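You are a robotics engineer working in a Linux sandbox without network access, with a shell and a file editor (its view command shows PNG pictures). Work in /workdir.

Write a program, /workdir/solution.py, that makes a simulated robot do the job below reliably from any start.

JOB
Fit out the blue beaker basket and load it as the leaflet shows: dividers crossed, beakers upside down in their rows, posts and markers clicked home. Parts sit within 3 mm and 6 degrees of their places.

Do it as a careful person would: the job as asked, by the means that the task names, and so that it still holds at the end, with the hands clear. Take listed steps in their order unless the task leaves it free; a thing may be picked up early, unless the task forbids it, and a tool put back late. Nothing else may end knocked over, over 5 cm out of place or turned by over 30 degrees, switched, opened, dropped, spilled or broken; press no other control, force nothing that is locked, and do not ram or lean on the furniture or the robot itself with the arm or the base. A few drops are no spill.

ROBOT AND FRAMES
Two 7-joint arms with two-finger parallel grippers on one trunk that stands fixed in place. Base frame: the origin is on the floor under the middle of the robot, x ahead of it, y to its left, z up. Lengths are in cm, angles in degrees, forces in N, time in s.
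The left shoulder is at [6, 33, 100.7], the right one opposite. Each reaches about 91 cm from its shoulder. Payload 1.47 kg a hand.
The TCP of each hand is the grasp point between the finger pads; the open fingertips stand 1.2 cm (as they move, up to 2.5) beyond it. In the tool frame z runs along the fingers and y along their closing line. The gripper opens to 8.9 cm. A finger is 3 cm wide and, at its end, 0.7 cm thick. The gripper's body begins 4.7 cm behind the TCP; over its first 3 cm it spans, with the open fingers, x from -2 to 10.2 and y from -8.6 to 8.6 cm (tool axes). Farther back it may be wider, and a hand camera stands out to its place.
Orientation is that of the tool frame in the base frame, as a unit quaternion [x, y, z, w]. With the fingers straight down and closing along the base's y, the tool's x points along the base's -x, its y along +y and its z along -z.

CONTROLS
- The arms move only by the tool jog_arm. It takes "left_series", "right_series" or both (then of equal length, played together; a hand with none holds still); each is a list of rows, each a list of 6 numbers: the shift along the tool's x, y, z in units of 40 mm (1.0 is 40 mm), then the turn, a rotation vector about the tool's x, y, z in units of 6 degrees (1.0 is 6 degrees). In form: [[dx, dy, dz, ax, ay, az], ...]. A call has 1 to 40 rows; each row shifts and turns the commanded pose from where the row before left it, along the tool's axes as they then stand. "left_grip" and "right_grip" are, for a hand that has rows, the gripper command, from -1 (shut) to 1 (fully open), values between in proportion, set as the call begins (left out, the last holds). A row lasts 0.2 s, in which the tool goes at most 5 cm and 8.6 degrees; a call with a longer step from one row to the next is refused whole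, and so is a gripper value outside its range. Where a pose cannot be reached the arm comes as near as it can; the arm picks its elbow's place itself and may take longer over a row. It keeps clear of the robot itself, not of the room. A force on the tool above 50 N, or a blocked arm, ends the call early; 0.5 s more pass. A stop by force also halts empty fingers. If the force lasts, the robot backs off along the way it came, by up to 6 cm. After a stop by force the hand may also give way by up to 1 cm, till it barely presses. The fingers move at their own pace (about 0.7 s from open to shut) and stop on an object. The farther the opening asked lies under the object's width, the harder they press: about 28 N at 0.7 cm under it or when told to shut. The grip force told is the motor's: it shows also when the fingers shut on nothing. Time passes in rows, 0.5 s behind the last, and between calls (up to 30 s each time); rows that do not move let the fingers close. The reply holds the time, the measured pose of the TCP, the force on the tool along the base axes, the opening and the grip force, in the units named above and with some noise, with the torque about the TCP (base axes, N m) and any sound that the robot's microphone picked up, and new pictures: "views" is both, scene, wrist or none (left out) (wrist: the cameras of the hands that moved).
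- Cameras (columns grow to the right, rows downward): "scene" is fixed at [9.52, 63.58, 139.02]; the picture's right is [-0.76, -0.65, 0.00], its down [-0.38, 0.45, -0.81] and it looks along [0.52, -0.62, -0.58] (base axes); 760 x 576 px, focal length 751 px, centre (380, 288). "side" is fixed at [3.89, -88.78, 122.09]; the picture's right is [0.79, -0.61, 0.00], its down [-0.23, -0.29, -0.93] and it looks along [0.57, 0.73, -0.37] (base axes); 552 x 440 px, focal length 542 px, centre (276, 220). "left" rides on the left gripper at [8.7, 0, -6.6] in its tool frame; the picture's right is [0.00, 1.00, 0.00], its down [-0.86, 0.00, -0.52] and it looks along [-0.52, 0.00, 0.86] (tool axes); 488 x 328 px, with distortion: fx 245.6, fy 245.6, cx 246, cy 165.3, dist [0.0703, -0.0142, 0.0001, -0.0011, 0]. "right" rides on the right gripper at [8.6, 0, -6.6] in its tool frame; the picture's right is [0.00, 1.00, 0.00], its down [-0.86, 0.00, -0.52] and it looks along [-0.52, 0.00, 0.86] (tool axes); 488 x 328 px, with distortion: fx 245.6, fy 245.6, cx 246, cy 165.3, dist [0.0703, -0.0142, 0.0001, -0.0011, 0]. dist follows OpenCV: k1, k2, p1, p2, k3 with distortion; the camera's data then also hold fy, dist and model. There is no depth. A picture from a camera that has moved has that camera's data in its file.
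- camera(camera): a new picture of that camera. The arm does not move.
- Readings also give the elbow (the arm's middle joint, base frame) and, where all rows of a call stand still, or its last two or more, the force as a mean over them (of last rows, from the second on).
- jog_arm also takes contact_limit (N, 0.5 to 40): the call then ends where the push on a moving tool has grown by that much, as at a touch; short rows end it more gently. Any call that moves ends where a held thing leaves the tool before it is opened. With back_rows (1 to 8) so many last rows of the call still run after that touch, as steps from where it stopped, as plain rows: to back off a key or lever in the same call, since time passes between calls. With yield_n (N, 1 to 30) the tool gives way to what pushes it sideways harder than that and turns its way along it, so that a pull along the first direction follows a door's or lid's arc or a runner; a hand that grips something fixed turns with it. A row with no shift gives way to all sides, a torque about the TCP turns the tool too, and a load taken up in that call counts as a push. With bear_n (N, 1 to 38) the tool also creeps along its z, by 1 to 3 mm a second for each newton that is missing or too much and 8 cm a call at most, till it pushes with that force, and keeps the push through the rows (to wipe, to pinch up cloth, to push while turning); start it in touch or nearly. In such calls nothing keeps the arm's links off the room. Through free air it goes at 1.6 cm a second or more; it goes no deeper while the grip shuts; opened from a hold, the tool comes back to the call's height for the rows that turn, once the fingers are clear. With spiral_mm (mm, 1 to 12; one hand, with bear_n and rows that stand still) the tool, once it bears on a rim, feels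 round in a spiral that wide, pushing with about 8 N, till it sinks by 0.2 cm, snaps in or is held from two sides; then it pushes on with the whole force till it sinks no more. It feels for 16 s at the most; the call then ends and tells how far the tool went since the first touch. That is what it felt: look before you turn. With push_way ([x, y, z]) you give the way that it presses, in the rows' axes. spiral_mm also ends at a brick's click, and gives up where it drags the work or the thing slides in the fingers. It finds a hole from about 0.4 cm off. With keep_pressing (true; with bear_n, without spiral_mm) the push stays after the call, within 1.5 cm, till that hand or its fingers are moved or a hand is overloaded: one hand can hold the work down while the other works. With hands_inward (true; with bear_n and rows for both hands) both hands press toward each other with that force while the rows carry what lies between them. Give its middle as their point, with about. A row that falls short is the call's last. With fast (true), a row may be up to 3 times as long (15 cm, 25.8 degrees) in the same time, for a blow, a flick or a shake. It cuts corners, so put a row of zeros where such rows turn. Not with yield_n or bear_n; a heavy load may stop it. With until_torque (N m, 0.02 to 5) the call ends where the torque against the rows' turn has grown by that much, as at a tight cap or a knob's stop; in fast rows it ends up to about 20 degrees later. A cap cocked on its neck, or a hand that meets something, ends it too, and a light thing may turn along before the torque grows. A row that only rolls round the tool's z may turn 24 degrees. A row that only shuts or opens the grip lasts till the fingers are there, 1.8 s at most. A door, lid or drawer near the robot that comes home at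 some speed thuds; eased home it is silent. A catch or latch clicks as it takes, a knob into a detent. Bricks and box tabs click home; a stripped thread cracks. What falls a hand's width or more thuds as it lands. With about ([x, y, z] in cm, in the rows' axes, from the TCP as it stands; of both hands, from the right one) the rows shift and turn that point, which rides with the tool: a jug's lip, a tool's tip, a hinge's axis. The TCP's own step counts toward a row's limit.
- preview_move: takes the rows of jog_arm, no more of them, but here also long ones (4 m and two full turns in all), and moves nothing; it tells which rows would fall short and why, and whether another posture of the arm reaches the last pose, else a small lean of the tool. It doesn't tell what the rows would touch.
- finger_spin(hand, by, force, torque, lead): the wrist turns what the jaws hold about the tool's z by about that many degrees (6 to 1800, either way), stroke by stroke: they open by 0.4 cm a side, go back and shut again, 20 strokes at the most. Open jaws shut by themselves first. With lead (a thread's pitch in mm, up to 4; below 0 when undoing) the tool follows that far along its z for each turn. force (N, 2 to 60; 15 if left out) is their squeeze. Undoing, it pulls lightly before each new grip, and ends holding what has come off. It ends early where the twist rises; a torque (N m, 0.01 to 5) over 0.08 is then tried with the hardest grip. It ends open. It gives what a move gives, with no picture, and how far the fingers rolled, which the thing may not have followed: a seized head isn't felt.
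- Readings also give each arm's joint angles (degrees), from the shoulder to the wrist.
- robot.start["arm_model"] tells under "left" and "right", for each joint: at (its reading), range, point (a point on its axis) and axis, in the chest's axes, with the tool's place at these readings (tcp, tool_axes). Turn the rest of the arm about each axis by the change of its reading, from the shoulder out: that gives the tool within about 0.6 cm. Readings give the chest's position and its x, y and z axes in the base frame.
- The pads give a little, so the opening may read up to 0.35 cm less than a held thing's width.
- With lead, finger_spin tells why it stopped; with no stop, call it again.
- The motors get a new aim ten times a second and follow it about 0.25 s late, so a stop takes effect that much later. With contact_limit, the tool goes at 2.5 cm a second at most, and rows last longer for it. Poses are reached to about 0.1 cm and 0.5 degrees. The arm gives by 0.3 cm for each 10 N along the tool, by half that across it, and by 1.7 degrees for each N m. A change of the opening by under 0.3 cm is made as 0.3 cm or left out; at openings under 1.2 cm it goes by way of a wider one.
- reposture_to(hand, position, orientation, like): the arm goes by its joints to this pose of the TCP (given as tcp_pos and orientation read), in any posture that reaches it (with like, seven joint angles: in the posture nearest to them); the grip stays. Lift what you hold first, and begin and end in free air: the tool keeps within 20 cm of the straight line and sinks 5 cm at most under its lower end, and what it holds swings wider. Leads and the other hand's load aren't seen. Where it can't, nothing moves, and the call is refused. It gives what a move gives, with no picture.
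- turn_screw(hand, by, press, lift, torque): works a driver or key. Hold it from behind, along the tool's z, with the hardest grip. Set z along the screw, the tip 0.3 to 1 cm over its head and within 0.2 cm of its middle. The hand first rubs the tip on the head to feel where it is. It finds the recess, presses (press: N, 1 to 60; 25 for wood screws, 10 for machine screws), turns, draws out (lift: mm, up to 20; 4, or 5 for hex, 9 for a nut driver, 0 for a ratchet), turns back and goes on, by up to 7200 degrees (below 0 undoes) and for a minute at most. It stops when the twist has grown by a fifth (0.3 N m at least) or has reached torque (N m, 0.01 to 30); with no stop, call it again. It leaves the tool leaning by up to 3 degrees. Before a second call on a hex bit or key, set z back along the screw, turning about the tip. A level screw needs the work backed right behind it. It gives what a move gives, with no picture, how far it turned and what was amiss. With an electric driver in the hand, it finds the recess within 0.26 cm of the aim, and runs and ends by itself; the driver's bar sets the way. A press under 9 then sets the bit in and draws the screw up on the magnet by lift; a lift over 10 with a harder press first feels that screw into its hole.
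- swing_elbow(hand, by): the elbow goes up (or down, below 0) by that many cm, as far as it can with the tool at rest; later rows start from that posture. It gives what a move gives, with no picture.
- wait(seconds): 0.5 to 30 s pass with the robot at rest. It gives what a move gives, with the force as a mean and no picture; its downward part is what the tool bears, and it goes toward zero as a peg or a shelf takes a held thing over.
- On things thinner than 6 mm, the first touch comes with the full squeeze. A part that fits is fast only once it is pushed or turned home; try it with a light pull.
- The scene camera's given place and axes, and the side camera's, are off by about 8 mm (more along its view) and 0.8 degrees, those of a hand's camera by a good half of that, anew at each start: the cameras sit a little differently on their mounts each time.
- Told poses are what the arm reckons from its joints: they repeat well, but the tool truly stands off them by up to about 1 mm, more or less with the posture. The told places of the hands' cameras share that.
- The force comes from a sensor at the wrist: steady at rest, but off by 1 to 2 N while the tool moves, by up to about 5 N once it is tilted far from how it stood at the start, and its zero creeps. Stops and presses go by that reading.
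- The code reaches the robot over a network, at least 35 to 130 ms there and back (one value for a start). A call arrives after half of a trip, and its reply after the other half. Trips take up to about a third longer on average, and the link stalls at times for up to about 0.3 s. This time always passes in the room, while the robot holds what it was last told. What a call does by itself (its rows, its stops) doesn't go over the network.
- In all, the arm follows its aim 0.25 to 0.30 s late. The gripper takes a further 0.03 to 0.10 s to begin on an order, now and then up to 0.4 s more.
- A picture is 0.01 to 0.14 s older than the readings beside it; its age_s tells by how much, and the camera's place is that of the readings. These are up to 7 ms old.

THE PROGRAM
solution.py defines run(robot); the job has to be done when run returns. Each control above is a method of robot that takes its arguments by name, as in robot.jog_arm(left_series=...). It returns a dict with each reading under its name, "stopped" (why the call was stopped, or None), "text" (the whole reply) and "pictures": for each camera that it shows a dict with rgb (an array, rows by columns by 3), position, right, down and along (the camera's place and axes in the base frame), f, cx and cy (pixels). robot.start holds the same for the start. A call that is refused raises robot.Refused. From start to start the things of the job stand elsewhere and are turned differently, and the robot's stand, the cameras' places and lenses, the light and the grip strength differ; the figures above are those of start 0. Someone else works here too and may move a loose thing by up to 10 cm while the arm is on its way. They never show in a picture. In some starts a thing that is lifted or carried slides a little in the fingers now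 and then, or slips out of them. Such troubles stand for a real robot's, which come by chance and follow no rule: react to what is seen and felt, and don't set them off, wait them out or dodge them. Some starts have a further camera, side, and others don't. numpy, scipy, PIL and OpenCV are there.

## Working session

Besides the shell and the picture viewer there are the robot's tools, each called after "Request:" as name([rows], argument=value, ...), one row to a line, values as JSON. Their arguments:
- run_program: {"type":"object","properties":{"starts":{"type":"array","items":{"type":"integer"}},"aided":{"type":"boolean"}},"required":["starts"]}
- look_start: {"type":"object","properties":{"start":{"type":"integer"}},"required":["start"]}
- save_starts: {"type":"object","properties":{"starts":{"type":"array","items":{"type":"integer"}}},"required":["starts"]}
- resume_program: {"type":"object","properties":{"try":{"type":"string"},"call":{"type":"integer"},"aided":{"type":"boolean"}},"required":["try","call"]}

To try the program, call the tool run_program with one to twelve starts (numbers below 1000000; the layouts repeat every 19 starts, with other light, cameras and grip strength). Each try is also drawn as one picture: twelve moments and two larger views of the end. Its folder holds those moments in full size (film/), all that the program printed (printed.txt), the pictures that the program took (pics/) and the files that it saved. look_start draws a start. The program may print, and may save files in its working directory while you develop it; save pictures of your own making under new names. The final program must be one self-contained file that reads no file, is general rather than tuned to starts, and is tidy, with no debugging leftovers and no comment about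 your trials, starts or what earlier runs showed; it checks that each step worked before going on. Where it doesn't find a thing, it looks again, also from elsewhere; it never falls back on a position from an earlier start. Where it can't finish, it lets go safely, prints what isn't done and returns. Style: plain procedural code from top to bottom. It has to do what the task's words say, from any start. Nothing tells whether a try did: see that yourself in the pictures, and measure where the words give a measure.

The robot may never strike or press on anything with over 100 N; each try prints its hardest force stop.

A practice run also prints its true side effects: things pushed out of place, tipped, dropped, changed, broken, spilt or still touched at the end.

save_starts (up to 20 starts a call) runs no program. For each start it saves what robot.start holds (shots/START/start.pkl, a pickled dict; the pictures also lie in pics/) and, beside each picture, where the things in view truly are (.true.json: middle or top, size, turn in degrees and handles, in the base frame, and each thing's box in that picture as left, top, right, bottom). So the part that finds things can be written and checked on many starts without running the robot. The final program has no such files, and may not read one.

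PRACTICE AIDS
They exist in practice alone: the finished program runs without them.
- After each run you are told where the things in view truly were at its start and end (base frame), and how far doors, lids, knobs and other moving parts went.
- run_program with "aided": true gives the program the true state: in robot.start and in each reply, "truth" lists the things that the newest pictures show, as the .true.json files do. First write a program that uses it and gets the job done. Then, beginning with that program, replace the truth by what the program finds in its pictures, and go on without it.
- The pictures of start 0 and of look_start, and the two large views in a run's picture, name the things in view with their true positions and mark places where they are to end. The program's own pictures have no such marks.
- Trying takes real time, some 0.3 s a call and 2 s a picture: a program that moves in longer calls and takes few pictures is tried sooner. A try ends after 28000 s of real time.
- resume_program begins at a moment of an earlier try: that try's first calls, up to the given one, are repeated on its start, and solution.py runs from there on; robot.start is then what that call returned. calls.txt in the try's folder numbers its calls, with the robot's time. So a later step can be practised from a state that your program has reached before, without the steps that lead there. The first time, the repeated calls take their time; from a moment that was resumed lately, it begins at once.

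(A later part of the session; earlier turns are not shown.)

```bash
cd /workdir && cat src/g_work.py
```

```text
# ---------------------------------------------------------------- taking and placing

def holds(job, hand):
    """Whether the fingers are as far apart as the held part is wide."""
    width = job["held"][hand]["grip"]["width"]
    return max(0.15, width - 0.65) < opening(job, hand) < width + 0.9


def close_on(job, hand, thing, grip):
    """Shut the fingers on a part, which centres itself between them. Tells whether they hold it."""
    miss = as_step(inverse(tool(job, hand)) @ thing["pose"] @ grip["pose"])
    set_fingers(job, hand, 0)
    thing["in hand"], thing["grip"] = nudge(miss * (1, 0, 1, 0, 1, 0)) @ inverse(grip["pose"]), grip
    job["held"][hand] = thing
    return holds(job, hand)


def let_go(job, hand):
    """Open the fingers and draw them back."""
    thing, job["held"][hand] = job["held"][hand], None
    set_fingers(job, hand, thing["grip"]["open"])
    glide(job, hand, [backed(job["aim"][hand], 4.5)], 1.2)


def take(job, plan):
    """Check that a part is where it was seen, grip it and lift it. Tells what went wrong, or None."""
    hand, thing, grip = plan["hand"], plan["thing"], plan["grip"]
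    fallen = "fallen" in thing
    thing["pose"] = thing["came from"] = plan["start"]
    vacate(job, thing)
    watched = thing["kind"] in DIVIDERS and hand == "right" and not fallen
    if not watched:
        park(job, other(hand))
    set_fingers(job, hand, grip["open"])
    job["failed"][hand].append(thing["pose"] @ grip["pose"])
    trouble = travel(job, hand, backed(thing["pose"] @ grip["pose"], APPROACH))
    if trouble or not in_reach(job, hand, [thing["pose"] @ grip["pose"]]):
        return trouble or NO_WAY
    if watched:
        stand_by(job, "left", thing["kind"])
    before, picture = position(thing), snap(job, hand)
    spread = (0.3, 0.3, 0.06, 1.0, 1.0, 1.0) if fallen else (0.3, 0.3, 0, 0, 0, 1.0 if thing["kind"] in DIVIDERS else 0)
    if showing(thing, [picture], job["things"], 20):
        match = fit(thing, [picture], job["things"], spread, (8, 5, 3, 2))
        if match < (0.25 if fallen else 0.4) or np.linalg.norm(position(thing) - before) > 0.6:
            return "not where it was seen"
    pose = thing["pose"] @ grip["pose"]
    touched = glide(job, hand, [backed(pose, 4.0), backed(pose, -0.15 if fallen else 0)], 0.4, contact_limit=4)
    if touched and np.linalg.norm(tool(job, hand)[:3, 3] - pose[:3, 3]) > (0.9 if fallen else 0.5):
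        glide(job, hand, [backed(pose, APPROACH)], 1.2)
        return "the fingers met something"
    if close_on(job, hand, thing, grip):
        glide(job, hand, [raised(job["aim"][hand], 3.0)], 0.6)
    if not holds(job, hand):
        return "lost"
    if thing["kind"] in MARKERS and opening(job, hand) > grip["width"] + 0.14:
        return ASKEW
    job["failed"][hand].pop()
    return None


def stand_by(job, hand, kind):
    """Bring a hand to where its camera sees both the basket and a part that hangs over it, a divider from its side."""
    yaw = 10 if kind == "white divider" else 50
    go_and_face(job, hand, job["basket"]["pose"][:3, 3] + (0, 0, 7), 38, -yaw if hand == "left" else yaw, 20)


def measure_in_hand(job, hand, pictures):
    """Find how a part sits in the fingers, where it may have slid or swung, if the pictures show it well enough."""
    thing, frame = job["held"][hand], tool(job, hand) @ shift(z=1.2)
    frame = frame @ turn("y", np.degrees(np.arctan2(frame[2, 0], frame[2, 2])))
    loosely = (0.3, 0.03, 0.4, 0.3, 4.0 if "fallen" in thing else 1.5, 0.3)
    spread = loosely if "fallen" in thing or len(pictures) > 1 else (0.05, 0.03, 0.2, 0.3, 0.6, 0.3)
    others, tries = without(job["things"], thing), [dict(thing)]
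    marks = [fit(tries[0], pictures, others, spread, (10, 6, 3, 2), frame)]
    if marks[0] < 0.5 and thing["kind"] not in MARKERS:
        slides = np.arange(-2, 2.1, 0.4)
        steps = [(x, 0, z, 0, angle, 0) for x in slides for z in slides for angle in range(-45, 46, 3)]
        tries.append({**thing, "pose": best_pose(thing, frame @ nudge(steps) @ inverse(frame) @ thing["pose"], pictures, others, 0.3)})
        marks.append(fit(tries[1], pictures, others, loosely, (6, 4, 3, 2), frame) - 0.2)
    if max(marks) > 0.25:
        thing["pose"] = tries[np.argmax(marks)]["pose"]
        thing["in hand"] = inverse(tool(job, hand)) @ thing["pose"]


def overhang(marker, picture):
    """The share of a marker's colour that shows outside its outline, on a strip that runs down a picture through it."""
    centre = apply(inverse(picture["pose"]), position(marker))
    strip = apply(picture["pose"], 1.5 * (centre + [(x, y, 0) for x in (-0.4, 0, 0.4) for y in np.arange(-3, 3, 0.05)]))
    coloured = strip[likeness(marker["kind"], colours_at(picture, strip)) > 0.6]
    return (~hidden(coloured, {**picture, "own": []}, [marker])).sum() / (len(coloured) + 1)


def look_before_placing(job, hand, from_both):
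    """Measure the basket and the part that hangs over it, with the other hand's camera too if need be.
    Tells what is wrong, or None."""
    thing, pictures = job["held"][hand], [snap(job, hand)]
    found = follow_basket(job, pictures)
    if from_both or not found:
        stand_by(job, other(hand), thing["kind"])
        side, basket = snap(job, other(hand)), dict(job["basket"])
        side["own"].append(hand_at(tool(job, hand), opening(job, hand)))
        pictures.append(side)
        if not found:
            found = find_basket_again(job, pictures)
        elif fit(basket, [side], without(job["things"], job["basket"]), [0.2] * 6) > 0.5:
            side["pose"] = job["basket"]["pose"] @ inverse(basket["pose"]) @ side["pose"]
    if not (found and holds(job, hand)):
        return "lost" if found else "basket not found"
    measure_in_hand(job, hand, pictures)
    return ASKEW if thing["kind"] in MARKERS and overhang(thing, pictures[0]) > 0.12 else None


def carry(job, hand, pose):
    """Bring the held part to a pose. Tells what went wrong, or None."""
    trouble = travel(job, hand, pose @ inverse(job["held"][hand]["in hand"]))
    return trouble if holds(job, hand) else "lost"


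def lead(job, hand, pose, step, limit):
    """Lead the held part straight to a pose, or until it touches. Tells why it stopped short, or None."""
    return glide(job, hand, [pose @ inverse(job["held"][hand]["in hand"])], step, contact_limit=limit)


def height_over(job, hand, goal):
    return job["held"][hand]["pose"][2, 3] - goal[2, 3]


def ease_off(job, hand):
    """Stop pressing down."""
    if np.linalg.norm(force(job, hand)) > 4:
        glide(job, hand, [tool(job, hand)], 0.5)


def seat_beaker(job, hand, goal, attempt):
    """Stand a beaker on the basket's floor; do it over if the arm has come down a little to one side."""
    aim = goal
    for _ in range(3):
        if lead(job, hand, raised(aim, 0.8), 0.5, 4) or not lead(job, hand, raised(aim, -0.7), 0.2, 3):
            break
        miss = position(job["held"][hand])[:2] - goal[:2, 3]
        if np.linalg.norm(miss) < 0.09:
            break
        aim = shift(*-0.7 * miss) @ aim
    return height_over(job, hand, goal) < 0.6


def seat_divider(job, hand, goal, attempt):
    """A white divider has square corners and little play: one corner goes into its groove first and up to the wall."""
    rim, play = WALL_TOP - FLOOR, 0.45 if attempt % 3 else 0.2
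    goal = goal @ shift(0, (0, 0, 0.12, -0.12)[attempt % 4])
    if job["held"][hand]["kind"] == "white divider":
        way = np.sign(goal[1, 0] * (goal[0, 3] - job["basket"]["pose"][0, 3]))
        corner = shift(12.03 * way)
        tilt = corner @ turn("y", 3 * way) @ inverse(corner)
        for rise in (rim + 0.8, rim - 0.7):
            if lead(job, hand, goal @ shift(-play * way, 0, rise) @ tilt, 0.4, 4):
                return False
        lead(job, hand, goal @ shift(play * way, 0, rim - 0.7) @ tilt, 0.1, 4)
        goal = goal @ shift((play - 0.1) * way)
        if lead(job, hand, raised(goal, rim - 0.7), 0.15, 4):
            return False
    if not lead(job, hand, raised(goal, 0.8), 0.3, 7):
        lead(job, hand, raised(goal, -0.5), 0.15, 5)
    return height_over(job, hand, goal) < 0.35


def click_home(job, hand, goal, attempt):
    """Set a post into its socket or a marker onto its stud, feeling for it if need be, and push until it snaps.
    The hand gives way sideways, so as not to drag the basket along."""
    job["heard"], entered = "", 1.8 if job["held"][hand]["kind"] == "post" else 0.9
    lead(job, hand, raised(goal, 0.3), 0.25, 10)
    if height_over(job, hand, goal) > entered and attempt > 1:
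        jog(job, hand, [[0.0] * 6] * 3, bear_n=10, spiral_mm=4, push_way=(-tool(job, hand)[2, :3]).tolist())
        job["aim"][hand] = tool(job, hand)
    for _ in range(7):
        going_in = holds(job, hand) and -0.5 < height_over(job, hand, goal) < entered
        if "snap" in job["heard"] or not going_in or force(job, hand)[2] > 28:
            break
        if glide(job, hand, [shift(*0.035 * force(job, hand)[:2], -0.45) @ job["aim"][hand]], 0.15):
            break
    return "snap" in job["heard"]


def press_home(job, hand, thing):
    """Where the grip is too weak for the snap, let go and, if the part stays standing, push on its top with the
    lowest edge of the shut fingers. Tells whether it snapped."""
    park(job, other(hand))
    let_go(job, hand)
    if fit(thing, [snap(job, hand)], job["things"], (0.1, 0.1, 0.4, 0, 0, 0)) < 0.4:
        return False
    aim = job["aim"][hand]
    edge = apply(aim, (np.clip(-6 * aim[2, 0], -1.2, 1.2), 0, fingertips(0)))
    touching = shift(*(apply(thing["pose"], (0, 0, HEIGHT[thing["kind"]])) - edge)) @ aim
    if not glide(job, hand, [raised(touching, 1.5)], 0.8, contact_limit=4):
        set_fingers(job, hand, 0)
        glide(job, hand, [raised(touching, -2.5)], 0.2, contact_limit=30)
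    glide(job, hand, [raised(job["aim"][hand], 4.0)], 1.2)
    return "snap" in job["heard"]


def put(job, hand, place, twist):
    """Take the held part to its place, turned about its axis by `twist`, and seat it. Tells what went wrong, or None."""
    thing = job["held"][hand]
    seat = {"divider": seat_divider, "beaker": seat_beaker}.get(family(thing["kind"]), click_home)
    trouble = None
    for attempt in range(6):
        above = raised(goal_of(job, place) @ twist, HOVER[family(thing["kind"])])
        if trouble == "not seated":
            glide(job, hand, [above @ inverse(thing["in hand"])], 0.8)
        trouble = carry(job, hand, above)
        if trouble == NO_WAY:
            job["failed"][hand].append(goal_of(job, place) @ twist @ inverse(thing["in hand"]))
        trouble = trouble or look_before_placing(job, hand, thing["kind"] in DIVIDERS or attempt > 1)
        if trouble:
            return trouble
        goal = goal_of(job, place) @ twist
        if clearances([goal @ inverse(thing["in hand"])], hand_skin(thing["grip"]["width"]), without(job["things"], thing))[0] < -0.3:
            return ASKEW
        if np.linalg.norm(position(thing)[:2] - goal[:2, 3]) > 1.0 or lean(thing["pose"]) > 6:
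            continue
        seated = seat(job, hand, goal, attempt)
        sliding = force(job, hand)[2] > 4 and height_over(job, hand, goal) < (0.3 if attempt > 1 else -0.5)
        ease_off(job, hand)
        if not holds(job, hand):
            return "lost"
        if seated:
            let_go(job, hand)
            return finish(job, hand, thing, place)
        if sliding and seat is click_home:
            thing["pose"], thing["in hand"] = goal, inverse(tool(job, hand)) @ goal
            return finish(job, hand, thing, place) if press_home(job, hand, thing) else "no click"
        trouble = "not seated"
    return trouble or "basket keeps moving"


def finish(job, hand, thing, place):
    """Enter a seated part as being in its place; a beaker only if a picture shows it well within the limits there."""
    thing.pop("fallen", None)
    if thing["kind"] not in BEAKERS:
        thing["pose"], place["thing"] = goal_of(job, place), thing
        return None
    picture = snap(job, hand)
    follow_basket(job, [picture])
    thing["pose"] = shift(*position(thing)[:2], goal_of(job, place)[2, 3])
    if fit(thing, [picture], job["things"], (0.3, 0.3, 0, 0, 0, 0), (6, 4, 2, 2)) < 0.35:
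        return "not standing in its cell"
    check_beakers(job)
    return None


def set_down(job, hand, pose):
    """Lower the held part at a pose until it touches, and let it go. Tells what went wrong, or None."""
    thing = job["held"][hand]
    trouble = carry(job, hand, raised(pose, 3.0))
    if trouble:
        return trouble
    measure_in_hand(job, hand, [snap(job, hand)])
    lead(job, hand, raised(pose, -1.0), 0.2, 3)
    let_go(job, hand)
    if lean(pose) > 1 or np.linalg.norm(thing["pose"][:3, 3] - pose[:3, 3]) > 0.7:
        return "laid down"
    thing["pose"] = shift(*position(thing)[:2], pose[2, 3])
    thing.pop("fallen", None)
    return None


def give_up_hold(job, hand):
    """Free a hand after trouble: put what it holds back where it came from, or else down where it is."""
    thing = job["held"][hand]
    if holds(job, hand):
        glide(job, hand, [raised(job["aim"][hand], 3.0)], 0.8)
        carry(job, hand, raised(thing["came from"], 3.0))
    if holds(job, hand):
        drop = apply(thing["pose"], part_skin(thing["kind"]))[:, 2].min() - job["level"]
        lead(job, hand, raised(thing["pose"], -drop - 0.5), 0.3, 3)
    let_go(job, hand)


def hand_over(job, giver, finishing):
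    """Pass the held part to the other hand. Tells what went wrong, or None."""
    taker, thing = other(giver), job["held"][giver]
    held = inverse(thing["in hand"])
    passed = next(filter(None, (plan_pass(job, giver, thing, held, thing["grip"]["open"], finishing, twice) for twice in (False, True))), None)
    if passed is None:
        return "no way to pass it on"
    grip = passed[1]
    set_fingers(job, taker, grip["open"])
    trouble = "no place to meet"
    for pose in itertools.islice(meetings(job, thing, {giver: held, taker: grip["pose"]}), 0, 40, 8):
        park(job, taker)
        trouble = carry(job, giver, pose) or travel(job, taker, pose @ grip["pose"] @ shift(z=-APPROACH - 1))
        if trouble in (None, "lost"):
            break
    if trouble:
        return trouble
    pictures = [snap(job, hand) for hand in HANDS]
    for picture, hand in zip(pictures, HANDS[::-1]):
        picture["own"].append(hand_at(tool(job, hand), opening(job, hand)))
    if not holds(job, giver):
        return "lost"
    measure_in_hand(job, giver, pictures)
    pose = thing["pose"] @ grip["pose"]
    if glide(job, taker, [pose @ shift(z=-5), pose], 0.5, contact_limit=4) or not close_on(job, taker, dict(thing), grip):
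        job["held"][taker] = None
        set_fingers(job, taker, grip["open"])
        glide(job, taker, [pose @ shift(z=-APPROACH)], 1.2)
        return "the other hand missed it"
    job["held"][giver] = None
    set_fingers(job, giver, thing["grip"]["open"])
    thing.update(job["held"][taker])
    job["held"][taker] = thing
    glide(job, giver, [job["aim"][giver] @ shift(z=-APPROACH)], 1.2)
    park(job, giver)
    return None if holds(job, taker) else "lost"


def relay(job, plan, place):
    """Pick a part up, pass it from hand to hand until one can place it, and place it. Tells what went wrong, or None."""
    hand, thing = plan["hand"], plan["thing"]
    trouble = take(job, plan)
    for _ in range(3):
        trouble = trouble or hand_over(job, hand, plan["finishing"])
        if trouble:
            return trouble
        hand, goal = other(hand), goal_of(job, place)
        ends, costs, _ = stances(job, hand, thing, [goal], thing["grip"], without(job["things"], thing))
        if thing["grip"]["placing"] and len(ends):
            return put(job, hand, place, inverse(goal) @ ends[costs.argmin()])
    return "no grip to place it with"


def move(job, plan):
    return take(job, plan) or set_down(job, plan["hand"], plan["end"])


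def in_the_way(job, place):
    """The loose parts that take up room in a place or over it."""
    points = apply(goal_of(job, place), part_skin(place["kind"]))
    points = np.concatenate([points + (0, 0, rise) for rise in (0, 3, 6)])
    return [thing for thing in loose(job) if gaps(points, [thing]).min() < 0.3]


def neighbours(job, thing):
    """The beakers and loose markers that stand close around a part, the nearest first."""
    movable = [near for near in without(job["things"], thing) if near["kind"] in BEAKERS]
    movable += [near for near in without(loose(job), thing) if near["kind"] in MARKERS]
    distances = [gaps(apply(thing["pose"], part_skin(thing["kind"])), [near], 6.0).min() for near in movable]
    return [movable[k] for k in np.argsort(distances) if distances[k] < 5]


def hemmed_in(job):
    """A way to move a marker aside that the hands could no longer get at once the basket is loaded, or None."""
    later = without(job["things"], *[thing for thing in loose(job) if thing["kind"] not in MARKERS])
    later += [new_thing(place["kind"], goal_of(job, place)) for place in job["places"] if place["kind"] not in MARKERS]
    for place in job["places"]:
        for marker in loose(job, place["kind"]) if place["kind"] in MARKERS else ():
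            direct = plan_move(job, [marker], [goal_of(job, place)], later)
            if not direct or direct["cost"] > 6:
                plan = plan_aside(job, marker, goal_of(job, place), later)
                if plan:
                    return plan
    return None


def work_on(job, place):
    """One step toward filling a place. Gives the part that it dealt with, and what went wrong or None."""
    job["stances"] = {}
    blockers, choices, goal = in_the_way(job, place), loose(job, place["kind"]), goal_of(job, place)
    plan = hemmed_in(job) if place is job["places"][0] and place["tries"] < 4 else None
    if plan:
        return plan["thing"], move(job, plan)
    for blocker in blockers:
        if blocker["kind"] != place["kind"] or len(blockers) > 1:
            plan = plan_aside(job, blocker) or plan_laying(job, blocker)
            if plan:
                return blocker, move(job, plan)
    fallen = [thing for thing in choices if "fallen" in thing]
    choices = [thing for thing in blockers if thing["kind"] == place["kind"]][:1] or fallen[:1] or choices
    if not choices:
        place["tries"] += 2
        return None, "not found"
    plan = plan_move(job, choices, [goal], job["things"], ("right",)) if place["kind"] in DIVIDERS else None
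    plan = plan or plan_move(job, choices, [goal], job["things"])
    if plan and (plan["cost"] < 7 or "fallen" not in plan["thing"]):
        return plan["thing"], take(job, plan) or put(job, plan["hand"], place, inverse(goal) @ plan["end"])
    return rescue(job, choices[0], place, plan)


def rescue(job, thing, place, direct):
    """One step for a part that no hand can well take straight to its place. Gives the same as work_on."""
    goal = goal_of(job, place)
    plan = plan_aside(job, thing, goal)
    if plan:
        return thing, move(job, plan)
    plan = plan_relay(job, thing, goal) if thing["kind"] not in MARKERS else None
    if plan:
        return thing, relay(job, plan, place)
    if direct:
        return thing, take(job, direct) or put(job, direct["hand"], place, inverse(goal) @ direct["end"])
    plan = plan_laying(job, thing)
    plan = plan or next(filter(None, (plan_aside(job, neighbour) for neighbour in neighbours(job, thing))), None)
    if plan:
        return plan["thing"], move(job, plan)
    place["tries"] += 2
    return thing, "out of reach"


def recover(job, thing, place):
    """After trouble with a part: free the hands, and find out how things stand."""
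    for hand in HANDS:
        if job["held"][hand] is not None:
            give_up_hold(job, hand)
    if thing is not None:
        forget(job, thing)
    look_again(job, job["last seen"].get((thing or place)["kind"], job["centre"]), 20 * (place["tries"] % 3))


def fill_places(job):
    """Work on the first open place until it is filled or has been tried too often, and so on."""
    while True:
        place = next((place for place in job["places"] if place["thing"] is None and place["tries"] < MOST_TRIES), None)
        if place is None:
            return
        while place["thing"] is None and place["tries"] < MOST_TRIES:
            place["tries"] += 1
            try:
                thing, trouble = work_on(job, place)
            except job["robot"].Refused as refusal:
                thing, trouble = None, str(refusal)
            if trouble:
                print(f"{place['kind']}: {trouble}")
            if trouble and (trouble != NO_WAY or any(job["held"].values())):
                recover(job, thing, place)


def run(robot):
    job = {"robot": robot, "readings": dict(robot.start), "heard": "", "balance": {}, "things": [], "places": places(),
           "held": dict.fromkeys(HANDS), "failed": {hand: [] for hand in HANDS}, "last seen": {}, "chance": np.random.default_rng(0)}
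    job["aim"] = {hand: tool(job, hand) for hand in HANDS}
    job["mount"] = {hand: inverse(tool(job, hand)) @ told_pose(robot.start["pictures"][hand]) for hand in HANDS}
    job["shoulder"] = {hand: np.add(robot.start["chest position"], robot.start["arm_model"][hand]["point"][1]) for hand in HANDS}
    if survey(job):
        for _ in range(3):
            fill_places(job)
            pictures = look_about(job, OVERVIEWS)
            follow_basket(job, pictures)
            check_known(job, pictures)
            check_beakers(job)
            if all(place["thing"] is not None or place["tries"] >= MOST_TRIES for place in job["places"]):
                break
    for hand in HANDS:
        park(job, hand)
    undone = [place["kind"] for place in job["places"] if place["thing"] is None]
    print("Not done: " + ", ".join(undone) if undone else "The basket is fitted out and loaded.")
```

```bash
cd /workdir && cat src/c_see.py
```

```text
# ---------------------------------------------------------------- pictures

# Pictures are balanced so that the table has this colour. A kind's colours are a box in the space of
# log(red / green), log(blue / green) and log(brightness).
TABLE_RGB = (150.0, 170.0, 155.0)
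COLOURS = {
    "basket": ((-1.0, 0.25, 3.0), (-0.2, 0.9, 5.2)),
    "red beaker": ((0.42, -0.25, 3.3), (2.0, 0.15, 5.2)),
    "white beaker": ((-0.06, -0.12, 4.8), (0.12, 0.03, 6.0)),
    "steel beaker": ((-0.2, -0.12, 3.7), (0.3, 0.25, 5.5)),
    "white divider": ((-0.05, -0.45, 4.25), (0.14, 0.03, 6.0)),
    "yellow divider": ((0.07, -2.2, 3.8), (0.24, -0.55, 5.4)),
    "post": ((-0.1, -0.1, 3.0), (0.08, 0.1, 4.3)),
    "orange marker": ((0.33, -1.2, 3.0), (0.75, -0.33, 5.3)),
    "green marker": ((-1.3, -0.8, 2.7), (-0.38, -0.26, 5.1)),
    "table": ((-0.22, -0.16, 4.3), (-0.09, -0.03, 5.6)),
    "fingers": ((-0.15, -0.15, 2.3), (0.15, 0.15, 4.1)),
    "leaflet": ((-0.05, -0.2, 4.8), (0.15, 0.02, 6.0)),
    "rack": ((-0.07, -0.03, 4.4), (0.0, 0.03, 5.3)),
    "holder": ((-0.07, -0.03, 4.4), (0.0, 0.03, 5.3)),
    "tray": ((0.1, -0.18, 3.4), (0.2, -0.08, 4.5)),
}
FINEST = 13.0
SCENERY = ("table", "wall", "blanket")


def told_pose(shot):
    pose = shift(*shot["position"])
    pose[:3, :3] = Rotation.from_matrix(np.array([shot["right"], shot["down"], shot["along"]]).T).as_matrix()
    return pose


def new_picture(job, camera, shot):
    picture = {"camera": camera, "raw": cv2.GaussianBlur(shot["rgb"].astype(np.float32), (0, 0), 0.6),
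               "focal": np.array([shot["f"], shot.get("fy", shot["f"])]), "centre": np.array([shot["cx"], shot["cy"]]),
               "dist": shot.get("dist", np.zeros(5)), "pose": told_pose(shot), "own": []}
    if camera in HANDS:
        picture["tool"] = tool(job, camera)
        picture["own"] = [new_thing("fingers", picture["tool"], finger_shape(round(opening(job, camera), 1)))]
    develop(job, picture)
    return picture


def develop(job, picture):
    """Apply what is known of a picture's camera: its colour balance and its place on the hand."""
    picture["rgb"] = picture["raw"] * np.float32(job["balance"].get(picture["camera"], 1.0))
    if "tool" in picture:
        picture["pose"] = picture["tool"] @ job["mount"][picture["camera"]]


def snap(job, camera):
    reply = note(job, job["robot"].camera(camera=camera))
    return new_picture(job, camera, reply["pictures"][camera])


def flatten(points):
    """Points in a camera's frame, projected onto the plane at distance 1."""
    return points[..., :2] / np.where(points[..., 2:] > 1, points[..., 2:], 1e-3)


def colours(picture, flat, image="rgb"):
    """The colours at some projected points; NaN outside the picture."""
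    k1, k2, p1, p2, k3 = picture["dist"]
    x, y = np.clip(flat.reshape(-1, 2), -1.3, 1.3).T
    r = x * x + y * y
    swell = 1 + r * (k1 + r * (k2 + r * k3))
    bent = np.c_[x * swell + 2 * p1 * x * y + p2 * (r + 2 * x * x), y * swell + p1 * (r + 2 * y * y) + 2 * p2 * x * y]
    pixels = np.zeros((len(x) // 1000 + 1, 1000, 2), np.float32)
    pixels.reshape(-1, 2)[:len(x)] = bent * picture["focal"] + picture["centre"]
    found = cv2.remap(picture[image], pixels, None, cv2.INTER_LINEAR, borderValue=(np.nan,) * 3)
    return found.reshape(-1, 3)[:len(x)].reshape(flat.shape[:-1] + (3,))


def colours_at(picture, points, image="rgb"):
    return colours(picture, flatten(apply(inverse(picture["pose"]), points)), image)


def tint(rgb):
    red, green, blue = np.moveaxis(np.log(rgb + 10), -1, 0)
    return np.stack([red - green, blue - green, np.log(rgb.mean(-1) + 10)], -1)


def likeness(kind, rgb):
    """From 0 to 1, how well some colours suit a kind of thing."""
    low, high = COLOURS[kind]
    tints = tint(rgb)
    excess = np.maximum(np.maximum(low - tints, tints - high), 0) / (0.07, 0.07, 0.2)
    return np.nan_to_num(1 / (1 + (excess ** 2).sum(-1)))


def contrast(first, second):
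    """From 0 to 1, how clearly two colours differ; a change of hue counts for more than a shadow."""
    step = (((tint(first) - tint(second)) * (2.0, 2.0, 1.0)) ** 2).sum(-1)
    return np.nan_to_num(step / (step + 0.04))


def hidden(points, picture, things, owners=None):
    """Which points are covered by the camera's own fingers or by things. A solid doesn't cover what it owns."""
    covered = np.zeros(len(points), bool)
    eye = picture["pose"][:3, 3]
    for thing in things + picture["own"]:
        if thing["kind"] in SCENERY:
            continue
        margin = 0.15 if any(thing is own for own in picture["own"]) else 0.08
        to_local = inverse(thing["pose"])
        local, local_eye = apply(to_local, points), apply(to_local, eye)
        sight = unit(local - local_eye)
        for part in thing["shape"]:
            to_centre = (part["low"] + part["high"]) / 2 - local_eye
            radius = np.linalg.norm(part["high"] - part["low"]) / 2 + margin
            near = ~covered & (to_centre @ to_centre - (sight @ to_centre) ** 2 < radius ** 2)
            near = np.flatnonzero(near if owners is None else near & (owners != id(part)))
            if len(near):
                at_point = local[near] @ part["planes"][:, :3].T + part["planes"][:, 3] - margin
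                at_eye = part["planes"][:, :3] @ local_eye + part["planes"][:, 3] - margin
                crossing = at_point / (at_point - at_eye + 1e-12)
                enters = np.where(at_point > 0, np.where(at_eye > 0, np.inf, crossing), 0).max(1)
                leaves = np.where((at_point <= 0) & (at_eye > 0), crossing, 1).min(1)
                covered[near] = enters < leaves
    return covered


def silhouettes(edges, eyes):
    """Which edge samples lie on a solid's outline from which eye, and the outward normal there."""
    point, _, first, second = np.moveaxis(edges, 1, 0)
    facing_first = eyes @ first.T - (point * first).sum(1)
    facing_second = eyes @ second.T - (point * second).sum(1)
    eye, sample = np.nonzero(facing_first * facing_second < 0)
    outward = (np.abs(facing_second[eye, sample, None]) * first[sample]
               + np.abs(facing_first[eye, sample, None]) * second[sample])
    return eye, sample, unit(outward)


def outline(thing, picture, things):
    """The visible samples of a thing's outline: points, tangents and outward normals, in the base frame."""
    edges = np.concatenate([part["edges"] for part in thing["shape"]])
    owners = np.concatenate([np.full(len(part["edges"]), id(part)) for part in thing["shape"]])
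    _, sample, outward = silhouettes(edges, apply(inverse(thing["pose"]), picture["pose"][:3, 3])[None])
    points = apply(thing["pose"], edges[sample, 0])
    seen = np.isfinite(colours_at(picture, points)[:, 0])
    seen[seen] = ~hidden(points[seen], picture, without(things, thing))
    seen[seen] = ~hidden(points[seen], {**picture, "own": []}, [thing], owners[sample][seen])
    axes = thing["pose"][:3, :3].T
    return points[seen], edges[sample[seen], 1] @ axes, outward[seen] @ axes


def measure(thing, picture, things, reach):
    """Find the edge near each sample of a thing's outline. Gives the samples' points, their outward normals scaled
    to pixels per cm, how many pixels outward the edge lies, and how good an edge it is. Near things are read
    in coarser pixels, FINEST to a cm."""
    points, tangents, outward = outline(thing, picture, things)
    local = apply(inverse(picture["pose"]), points)
    flat, focal = flatten(local), np.minimum(picture["focal"][0], FINEST * local[:, 2])
    normal = (outward @ picture["pose"][:3, :3])[:, :2]
    scale = focal / (local[:, 2] * np.linalg.norm(normal, axis=1))
    along = flatten(local + 0.1 * tangents @ picture["pose"][:3, :3]) - flat
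    steps = np.arange(-reach - 2, reach + 2.1, 0.5)
    line = flat[:, None] + (unit(normal) / focal[:, None])[:, None] * steps[:, None]
    profile = np.mean([colours(picture, line + k * along[:, None]) for k in (-1, 0, 1)], 0)
    slope = np.nan_to_num(np.linalg.norm(profile[:, 4:] - profile[:, :-4], axis=2))
    before, peak, after = slope[:, 1:-3], slope[:, 2:-2], slope[:, 3:-1]
    inner, outer = profile[:, :-8], profile[:, 8:]
    good = (peak > before) * (peak >= after) * likeness(thing["kind"], inner) * contrast(inner, outer) * peak / (peak + 5)
    offsets = steps[4:-4] + 0.25 * (after - before) / np.maximum(2 * peak - before - after, 1e-6)
    best = np.arange(len(points)), (good / (1 + (steps[4:-4] / reach) ** 2 * 3)).argmax(1)
    return points, outward * scale[:, None], np.clip(offsets[best], -reach, reach), good[best]


def solve(rows, offsets, weights, spread, drift, width):
    """A robust least-squares step for some parameters, each held to its first value by its spread."""
    free = spread > 0
    rows, stiffness = rows[:, free], 1 / spread[free] ** 2
    step = np.zeros(free.sum())
    for _ in range(6):
        trust = weights / (1 + ((offsets - rows @ step) / width) ** 2) ** 2
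        step = np.linalg.solve((rows.T * trust) @ rows + np.diag(stiffness),
                               (rows.T * trust) @ offsets - stiffness * drift[free])
    whole = np.zeros(len(spread))
    whole[free] = step
    return whole


def leverage(frame, points, normals):
    """How the outline's offsets change with a shift and a turn (in degrees) along a frame's axes."""
    normals = normals @ frame[:3, :3]
    return np.c_[normals, np.radians(np.cross(apply(inverse(frame), points), normals))]


def fit(thing, pictures, things, spread, reaches=(5, 3, 2, 2), frame=None):
    """Move a thing until its outline lies on the pictures' edges. `spread` tells how far it may be expected to shift
    and turn along the axes of `frame` (the base's axes at its middle, if left out). Gives the quality of the match."""
    frame = shift(*apply(thing["pose"], middle(thing))) if frame is None else frame
    first, drift = thing["pose"], np.zeros(6)
    for reach in reaches:
        points, normals, offsets, good = map(np.concatenate, zip(*[measure(thing, p, things, reach) for p in pictures]))
        drift += solve(leverage(frame, points, normals), offsets, good, np.array(spread, float), drift, 0.45 * reach)
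        thing["pose"] = frame @ nudge(drift) @ inverse(frame) @ first
    return quality(thing, pictures, things)


def quality(thing, pictures, things):
    """The share of a thing's visible outline that lies on a good edge."""
    _, _, offsets, good = map(np.concatenate, zip(*[measure(thing, p, things, 2) for p in pictures]))
    return float((np.minimum(good / 0.5, 1) / (1 + (offsets / 1.2) ** 4)).sum() / (len(good) + 8))


def evidence(thing, poses, pictures, things, probe):
    """For each of many poses, how well the pictures show the thing there: its colour `probe` cm inside
    the outline, and another colour as far outside."""
    edges = np.concatenate([part["edges"] for part in thing["shape"]])
    edges = edges[np.random.default_rng(0).permutation(len(edges))[:300]]
    total, views = np.zeros(len(poses)), np.zeros(len(poses))
    centres = poses[:, :3, :3] @ middle(thing) + poses[:, :3, 3]
    for picture in pictures:
        seen = np.isfinite(colours_at(picture, centres)[:, 0])
        seen[seen] = ~hidden(centres[seen], picture, things)
        seen = np.flatnonzero(seen)
        for chunk in np.array_split(seen, len(seen) // 3000 + 1) if len(seen) else ():
            local = inverse(picture["pose"]) @ poses[chunk]
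            eye, sample, outward = silhouettes(edges, -np.einsum("nij,ni->nj", local[:, :3, :3], local[:, :3, 3]))
            sparse = sample < len(edges) * 40 * len(chunk) / len(sample)
            eye, sample, outward = eye[sparse], sample[sparse], outward[sparse]
            inner, outer = (colours(picture, flatten(np.einsum("nij,nj->ni", local[eye, :3, :3], edges[sample, 0] + k * outward)
                                                     + local[eye, :3, 3])) for k in (-probe, probe))
            value = likeness(thing["kind"], inner) * contrast(inner, outer)
            shown = np.bincount(eye, np.isfinite(inner[:, 0]), len(chunk)) / np.maximum(np.bincount(eye, None, len(chunk)), 1)
            total[chunk] += np.bincount(eye, value, len(chunk)) / np.maximum(np.bincount(eye, None, len(chunk)), 1)
            views[chunk] += shown
    return total / (views + 0.5)


def around(pose, half, step, turns=(0,), rises=(0,)):
    """Poses on a level grid about a pose, each turned about the vertical and raised in several ways."""
    line = np.arange(-round(half / step), round(half / step) + 1) * step
    shifts = np.array(list(itertools.product(line, line, rises)))
    poses = np.tile([turn("z", angle) @ pose for angle in turns], (len(shifts), 1, 1, 1))
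    poses[:, :, :3, 3] = (pose[:3, 3] + shifts)[:, None]
    return poses.reshape(-1, 4, 4)


def peaks(poses, scores, apart, count):
    """The best few of some poses, no two of them closer than `apart`."""
    scores, found = scores.copy(), []
    while len(found) < count and len(scores) and scores.max() > 0:
        found.append(poses[scores.argmax()])
        scores[np.linalg.norm(poses[:, :3, 3] - found[-1][:3, 3], axis=1) < apart] = 0
    return found


def best_pose(thing, poses, pictures, things, probe):
    return poses[evidence(thing, poses, pictures, things, probe).argmax()]
```

```bash
cd /workdir && cat src/d_find.py
```

```text
# ---------------------------------------------------------------- finding things

# How high above the table the parts wait, on their rack, tray or holder.
REST = {"divider": 0.6, "beaker": 0.4, "post": 0.6, "marker": 0.2}
STANDS = {"divider": "rack", "beaker": "tray", "post": "holder"}
VOXEL = 0.6
BASKET_BLOCK = new_thing("basket", None, [box((-WALL_OUT, WALL_OUT), (-WALL_OUT, WALL_OUT), (0, WALL_TOP))])


def rough_basket(pictures):
    """Where the basket stands, to about a centimetre, anywhere in front of the robot."""
    pose = best_pose(BASKET_BLOCK, around(shift(55, 0, 74), 30, 2.0, range(-20, 21, 10), (-3, 0, 3)), pictures, [], 1.5)
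    return best_pose(BASKET_BLOCK, around(pose, 3, 0.75, range(-9, 10, 3), range(-3, 4)), pictures, [], 0.9)


def basket_in(picture, guess):
    """The basket's pose as one picture alone shows it, and the quality of that match."""
    poses = around(guess, 3.0, 0.25, range(-4, 5, 2), (-1.5, -1, -0.5, 0, 0.5, 1, 1.5))
    scores = evidence(new_thing("basket", guess), poses, [picture], [], 0.2)
    tries = [new_thing("basket", pose) for pose in [guess] + peaks(poses, scores, 0.9, 6)]
    marks = [fit(basket, [picture], [], (1, 1, 1, 1, 1, 2), (4, 3, 2, 2)) for basket in tries]
    return tries[np.argmax(marks)]["pose"], max(marks)


def balance_colours(job, basket, pictures):
    """Scale each camera's colours so that the table in front of the basket has its usual colour."""
    strip = apply(basket, list(itertools.product((-19, -18, -17, -16), (-11, -10, -4, -2, 0, 2, 4, 10, 11), (0,))))
    for camera in {picture["camera"] for picture in pictures}:
        seen = np.concatenate([colours_at(p, strip, "raw") for p in pictures if p["camera"] == camera])
        if np.isfinite(seen[:, 0]).sum() > 8:
            job["balance"][camera] = TABLE_RGB / np.nanmedian(seen, 0)


def seat_camera(job, hand, pictures):
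    """Find where a hand's camera sits by the open fingertips, which show at the same place in all its pictures.
    Tells whether they show well enough for that."""
    pad = opening(job, hand) / 2
    tips = new_thing("fingers", np.eye(4), [box((-1.4, 1.5), (side * pad, side * (pad + thick)), zs, 0.15) for side in (-1, 1)
                                            for thick, zs in ((0.76, (-0.6, 0.98)), (0.88, (-2.2, -0.6)))])
    views = [{**picture, "pose": job["mount"][hand], "own": []} for picture in pictures]
    poses = around(np.eye(4), 1.4, 0.2, (0,), np.arange(-1.8, 1.9, 0.2))
    tries = [{**tips, "pose": pose} for pose in peaks(poses, evidence(tips, poses, views, [], 0.2), 0.7, 6)]
    marks = [fit(trial, views, [], (1, 1, 1, 0, 0, 0), (4, 3, 2, 2)) for trial in tries]
    if max(marks, default=0) < 0.55:
        return False
    job["mount"][hand] = inverse(tries[np.argmax(marks)]["pose"]) @ job["mount"][hand]
    return True


def calibrate(job, sightings):
    """From the basket as it appears in pictures from several sides, find its true pose, and how each hand
    camera is turned about the fingertips. Also tells the worst mismatch, in standard errors."""
    first = shift(*sightings[0][1][:3, 3]) @ turn("z", heading(sightings[0][1]))

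    def mismatch(x):
        basket = first @ nudge(np.r_[x[:3], 0, 0, x[3]])
        errors = [x[4:] / np.tile((0.03, 0.02, 0.03, 0.4, 0.4, 0.4), 2)]
        for picture, seen in sightings:
            step = nudge(x[4:].reshape(2, 6)[HANDS.index(picture["camera"])])
            corrected = picture["tool"] @ step @ inverse(picture["tool"]) @ seen
            errors.append(as_step(inverse(basket) @ corrected) / (0.06, 0.06, 0.06, 0.12, 0.12, 0.1))
        return np.concatenate(errors)

    x = least_squares(mismatch, np.zeros(16), loss="soft_l1", f_scale=2.0).x
    for hand, step in zip(HANDS, x[4:].reshape(2, 6)):
        job["mount"][hand] = nudge(step) @ job["mount"][hand]
    return first @ nudge(np.r_[x[:3], 0, 0, x[3]]), np.abs(mismatch(x)[12:]).max()


def find_scenery(basket, pictures):
    """The table, the wall behind it and the leaflet, each looked for where it belongs beside the basket."""
    level = shift(*basket["pose"][:3, 3])
    table = new_thing("table", level @ shift(-22, 44, 0))
    fit(table, pictures, [basket], (3, 3, 0, 0, 0, 2), (20, 12, 6, 3, 2))
    page = new_thing("leaflet", table["pose"] @ shift(25, -59.5, 0), LEAFLET_PAGE)
    page["pose"] = best_pose(page, around(page["pose"], 8, 1.0, (-6, -3, 0, 3, 6)), pictures, [], 0.9)
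    fit(page, pictures, [basket], (2, 2, 0, 0, 0, 2), (8, 5, 3, 2))
    return [table, new_thing("wall", table["pose"]), new_thing("leaflet", page["pose"])]


def on_table(job, step, rise):
    """Upright poses all over the table, at some height above it."""
    centre = job["table"]["pose"] @ shift(TABLE_DEPTH / 2, -TABLE_LENGTH / 2, rise)
    poses = around(centre, TABLE_LENGTH / 2, step)
    return poses[np.abs(apply(inverse(centre), poses[:, :3, 3])[:, 0]) < TABLE_DEPTH / 2]


def stand_under(parts):
    """The rack, tray or holder on which some parts wait in their rows."""
    feet = np.array([part["pose"][:3, 3] for part in parts])
    steps = (feet[:, None] - feet) @ (1, 1j, 0)
    yaw = np.degrees(np.angle((steps[np.abs(steps) < 10] ** 4).sum())) / 4
    return new_thing(STANDS[family(parts[0]["kind"])], shift(*feet.mean(0)) @ turn("z", yaw))


def body_likeness(thing, pictures, things, image="rgb"):
    """How much of a thing's visible surface has its colour, or is rated high for it."""
    points = apply(thing["pose"], body_points(thing, 200))
    others = without(things, thing)
    seen = np.concatenate([colours_at(picture, points[~hidden(points, picture, others)], image) for picture in pictures])
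    seen = seen[np.isfinite(seen[:, 0])]
    return float((likeness(thing["kind"], seen) if image == "rgb" else seen[:, 0]).sum() / (len(seen) + 5))


def search_upright(job, kind, pictures, count, least, witnesses=0):
    """Look all over the table for parts of a kind that stand upright and aren't known yet. Up to `count` of them
    join the known things, if their mark is `least` or more and so many pictures, each by itself, bear them out."""
    step, turning = (0.8, 5.0) if kind in DIVIDERS else (1.0, 0.0) if kind in BEAKERS else (0.5, 0.0)
    model = new_thing(kind, None, SHAPES[kind][:1])
    poses = on_table(job, step, REST[family(kind)])
    solids = [thing for thing in job["things"] if thing["kind"] not in SCENERY + tuple(STANDS.values())]
    high = poses[:, :3, 3] + (0, 0, 0.8 * HEIGHT[kind])
    suits = np.array([likeness(kind, colours_at(picture, high)) for picture in pictures])
    poses = poses[(suits.max(0) > 0.7) & (gaps(poses[:, :3, 3] + (0, 0, 0.8), solids) > (2.0 if turning else 0.5))]
    if turning:
        poses = (poses[:, None] @ [turn("z", angle) for angle in np.arange(0, 180, turning)]).reshape(-1, 4, 4)
        for reach in (-10, 10):
            high = (poses @ (reach, 0, 0.8 * HEIGHT[kind], 1))[:, :3]
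            poses = poses[np.max([likeness(kind, colours_at(picture, high)) for picture in pictures], 0) > 0.7]
    scores = evidence(model, poses, pictures, job["things"], 0.75 * step)
    tries = []
    for pose in peaks(poses, scores, 2.0, 2 * count + 4):
        near = around(pose, step, step / 3, np.unique((-0.4 * turning, 0, 0.4 * turning)))
        thing = {**model, "pose": best_pose(model, near, pictures, job["things"], 0.3)}
        match = fit(thing, pictures, job["things"], (1, 1, 0.3 if kind in MARKERS else 0.05, 0, 0, turning))
        if sum(quality(thing, [picture], job["things"]) > 0.5 for picture in pictures) >= witnesses:
            tries.append((match * body_likeness(thing, pictures, job["things"]), thing))
    found = []
    for mark, thing in sorted(tries, key=lambda pair: -pair[0]):
        inside = apply(thing["pose"], skin(thing["shape"]) * (0.9, 0.5, 0.8) + (0, 0, 0.8))
        if len(found) < count and mark > least and gaps(inside, solids + found).min() > (1.0 if turning else 0.0):
            found.append(new_thing(kind, thing["pose"]))
    job["things"] += found
    return found


def rate_pixels(job, kind, picture):
    """Rate each pixel of a picture by how well it suits a kind of part; lower where a known thing explains it."""
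    rows, columns = picture["rgb"].shape[:2]
    pixels = np.stack(np.meshgrid(np.arange(1.0, columns, 3), np.arange(1.0, rows, 3)), -1)
    lens = np.c_[np.diag(np.r_[picture["focal"], 0])[:, :2], np.r_[picture["centre"], 1]]
    flat = cv2.undistortPoints(pixels.reshape(-1, 1, 2), lens, np.array(picture["dist"], float))[:, 0]
    rays, eye = np.c_[flat, np.ones(len(flat))] @ picture["pose"][:3, :3].T, picture["pose"][:3, 3]
    ends = eye + rays * (job["level"] - eye[2]) / np.minimum(rays[:, 2:], -0.1)

    def spread(mask):
        mask = cv2.dilate(mask.reshape(pixels.shape[:2]).astype(np.float32), np.ones((2, 2)))
        return cv2.resize(mask, (columns, rows))

    off_table = spread(gaps(ends - (0, 0, 1), [job["table"]]) > 0)
    explained = np.maximum(likeness("table", picture["rgb"]), off_table)
    for known in {thing["kind"] for thing in job["things"]} - set(SCENERY):
        covered = hidden(ends, {**picture, "own": []}, [thing for thing in job["things"] if thing["kind"] == known])
        explained = np.maximum(explained, spread(covered) * likeness(known, picture["rgb"]))
    picture["rating"] = np.dstack([likeness(kind, picture["rgb"]) * (1 - 0.6 * explained)] * 3).astype(np.float32)


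def rate_space(job, pictures, near, radius):
    """A grid of points over the table, and for each how well the pictures that show it agree on a high rating.
    Points that are far from `near` count for less, and those inside known things count against."""
    axes = np.arange(-1.5, TABLE_DEPTH + 2, VOXEL), np.arange(-TABLE_LENGTH - 1.5, 2, VOXEL), np.arange(-0.9, 19, VOXEL)
    grid = apply(job["table"]["pose"], np.stack(np.meshgrid(*axes, indexing="ij"), -1))
    points = grid.reshape(-1, 3)
    nearness = 1 / (1 + (np.linalg.norm(points[:, :2] - near[:2], axis=1) / radius) ** 6)
    close = np.flatnonzero(nearness > 0.1)
    ratings = np.array([colours_at(picture, points[close], "rating")[:, 0] for picture in pictures])
    likely = (ratings > 0.5).sum(0) > 1
    shown = np.array([np.isfinite(rating[likely]) & ~hidden(points[close[likely]], picture, job["things"])
                      for rating, picture in zip(ratings, pictures)])
    votes = np.zeros(len(points))
    votes[close[likely]] = ((np.nansum(ratings[:, likely] * shown, 0) + 0.3) / (shown.sum(0) + 1)) ** 2
    votes[close[gaps(points[close], job["things"], 0.1) < -0.35]] = -1
    return grid, (votes * nearness).reshape(grid.shape[:-1])


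def jostle(poses, centre, count, distance, angle, chance):
    """Some poses, and for each several more that are shifted and turned a little about the part's middle."""
    steps = nudge(chance.normal(size=(count * len(poses), 6)) * np.r_[[distance] * 3, angle])
    return np.r_[poses, np.repeat(poses, count, 0) @ shift(*centre) @ steps @ shift(*-centre)]


def best_of_each_spot(poses, centre, scores, each, count):
    """The best poses, but only a few of those that put the part's middle at about the same spot."""
    order = np.argsort(-scores)
    spots = np.unique(np.round(apply_each(poses[order], centre[None])[:, 0] / 2.5), axis=0, return_inverse=True)[1].ravel()
    by_spot = np.argsort(spots, kind="stable")
    rank = np.empty(len(spots), int)
    rank[by_spot] = np.arange(len(spots)) - np.searchsorted(spots[by_spot], spots[by_spot])
    return poses[order[rank < each][:count]]


def search_fallen(job, kind, pictures, near, radius):
    """Look for a part that may lie in any way: first where its colour fills enough space, then where its
    outline shows. Gives the candidates, each with a mark, the best first."""
    model, chance = new_thing(kind, None), job["chance"]
    body, centre = body_points(model, 40), middle(model)
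    angles = np.array((12.0, 3.0, 3.0) if kind in DIVIDERS else (9.0, 9.0, 0.0))
    for picture in pictures:
        rate_pixels(job, kind, picture)
    grid, votes = rate_space(job, pictures, near, radius)
    to_grid = np.diag([1 / VOXEL] * 3 + [1]) @ inverse(shift(*grid[0, 0, 0]) @ turn("z", heading(job["table"]["pose"])))

    def filling(poses):
        cells = np.clip(np.round(apply_each(to_grid @ poses, body)).astype(int), 0, np.array(votes.shape) - 1)
        return votes[cells[..., 0], cells[..., 1], cells[..., 2]].mean(1)

    weights = np.maximum(votes, 1e-3).ravel() ** 3
    poses = np.tile(np.eye(4), (60000, 1, 1))
    poses[:, :3, :3] = Rotation.random(len(poses), chance).as_matrix()
    poses[:, :3, 3] = (chance.choice(grid.reshape(-1, 3), len(poses), p=weights / weights.sum())
                       - np.einsum("nij,nj->ni", poses[:, :3, :3], chance.choice(body, len(poses))))
    for size in (2.0, 1.3, 0.8):
        poses = jostle(best_of_each_spot(poses, centre, filling(poses), 60, 3000), centre, 10, 0.5 * size, angles * size, chance)
    poses = best_of_each_spot(poses, centre, filling(poses), 150, 3000)
    for probe, each, count in ((0.6, 15, 120), (0.45, 10, 70), (0.3, 6, 40), (0.25, 3, 0)):
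        scores = evidence(model, poses, pictures, job["things"], probe) * np.clip(filling(poses) + 0.3, 0, 0.8)
        poses = best_of_each_spot(poses, centre, scores, each, count or 8)
        poses = jostle(poses, centre, 12, 0.7 * probe, angles * probe * 1.5, chance) if count else poses
    tries = []
    for pose, flip in itertools.product(poses, (np.eye(4), upside_down(kind))):
        thing = new_thing(kind, pose @ flip)
        match = fit(thing, pictures, job["things"], np.r_[1, 1, 1, angles], (6, 4, 3, 2, 2), thing["pose"] @ shift(*centre))
        if gaps(apply(thing["pose"], body), job["things"]).min() > -0.5:
            tries.append((match * body_likeness(thing, pictures, job["things"], "rating"), thing))
    return sorted(tries, key=lambda pair: -pair[0])


def slots_shown(divider, pictures, things):
    """How clearly some pictures show a divider's slots where its pose has them; below 0 if they show none."""
    heights = (3.6, 4.2, 4.8) if divider["kind"] == "white divider" else (0.6, 1.2, 1.8)
    spots = np.array(list(itertools.product((-GROOVE, GROOVE), (-0.25, 0.25), heights)))
    lines = apply(divider["pose"], spots[:, None] + np.outer((-0.75, 0.75, -0.3, -0.15, 0, 0.15, 0.3), (1, 0, 0)))
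    total = 0.0
    for picture in pictures:
        seen = colours_at(picture, lines)
        shown = ~hidden(lines.reshape(-1, 3), picture, things + [divider]).reshape(len(lines), -1).any(1)
        ridge = np.minimum(contrast(seen[:, 2:], seen[:, :1]), contrast(seen[:, 2:], seen[:, 1:2])).max(1)
        total += (np.sqrt(ridge) - 0.3)[shown & np.isfinite(seen).all((1, 2))].sum()
    return total


def hole_shown(marker, picture, things):
    """Above 0 if the marker's end that faces a camera is dark in its middle, or plain, just as its pose has it."""
    facing = unit(apply(inverse(marker["pose"]), picture["pose"][:3, 3]) - middle(marker))[2]
    circle = np.array([(np.cos(angle), np.sin(angle), 0) for angle in np.arange(12) * np.pi / 6])
    points = apply(marker["pose"], np.r_[0.2 * circle, 0.68 * circle] + (0, 0, HEIGHT[marker["kind"]] * (facing > 0)))
    seen = colours_at(picture, points).mean(1)
    if not np.isfinite(seen).all() or hidden(points, picture, things).any():
        return 0.0
    darkness = np.clip(1 - np.median(seen[:12]) / np.median(seen[12:]), 0.08, 0.45)
    return (0.16 - darkness) * np.sign(facing) * np.clip(4 * abs(facing) - 0.4, 0, 1)


def marker_mark(marker, pose, pictures, things):
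    """How well some close pictures, each by itself, show a marker turned as in a pose."""
    marks = []
    for picture in pictures:
        trial = {**marker, "pose": pose}
        marks.append(fit(trial, [picture], things, (0.15, 0.15, 0.1, 0, 0, 0), (4, 2)) + hole_shown(trial, picture, things))
    return np.mean(marks)


def settle(thing, pictures, things):
    """The outline of a divider or a marker leaves open which way it lies: its openings tell that. A marker may stand
    on either end, lie in any direction or, less likely, be propped up on something."""
    if thing["kind"] in DIVIDERS:
        poses = [thing["pose"], thing["pose"] @ upside_down(thing["kind"])]
        thing["pose"] = max(poses, key=lambda pose: slots_shown({**thing, "pose": pose}, pictures, things))
    elif thing["kind"] in MARKERS:
        ways = [(0, 0), (180, 0), *itertools.product((90,), range(0, 360, 15)), *itertools.product((25, 55, 125, 155), range(0, 360, 30))]
        poses = [shift(*position(thing)) @ turn("z", yaw) @ turn("y", tip) @ shift(*-middle(thing)) for tip, yaw in ways]
        propped = np.array([tip % 90 > 0 for tip, _ in ways])
        best = np.argmax([marker_mark(thing, pose, pictures, things) for pose in poses] - 0.06 * propped)
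        thing["pose"] = poses[best]
        fit(thing, pictures, things, (0.3, 0.3, 0.3, 8 * propped[best], 8 * propped[best], 3), (4, 3, 2))


def showing(thing, pictures, things, least):
    """The pictures that show more than some samples of a thing's outline."""
    return [picture for picture in pictures if len(outline(thing, picture, things)[0]) > least]
```

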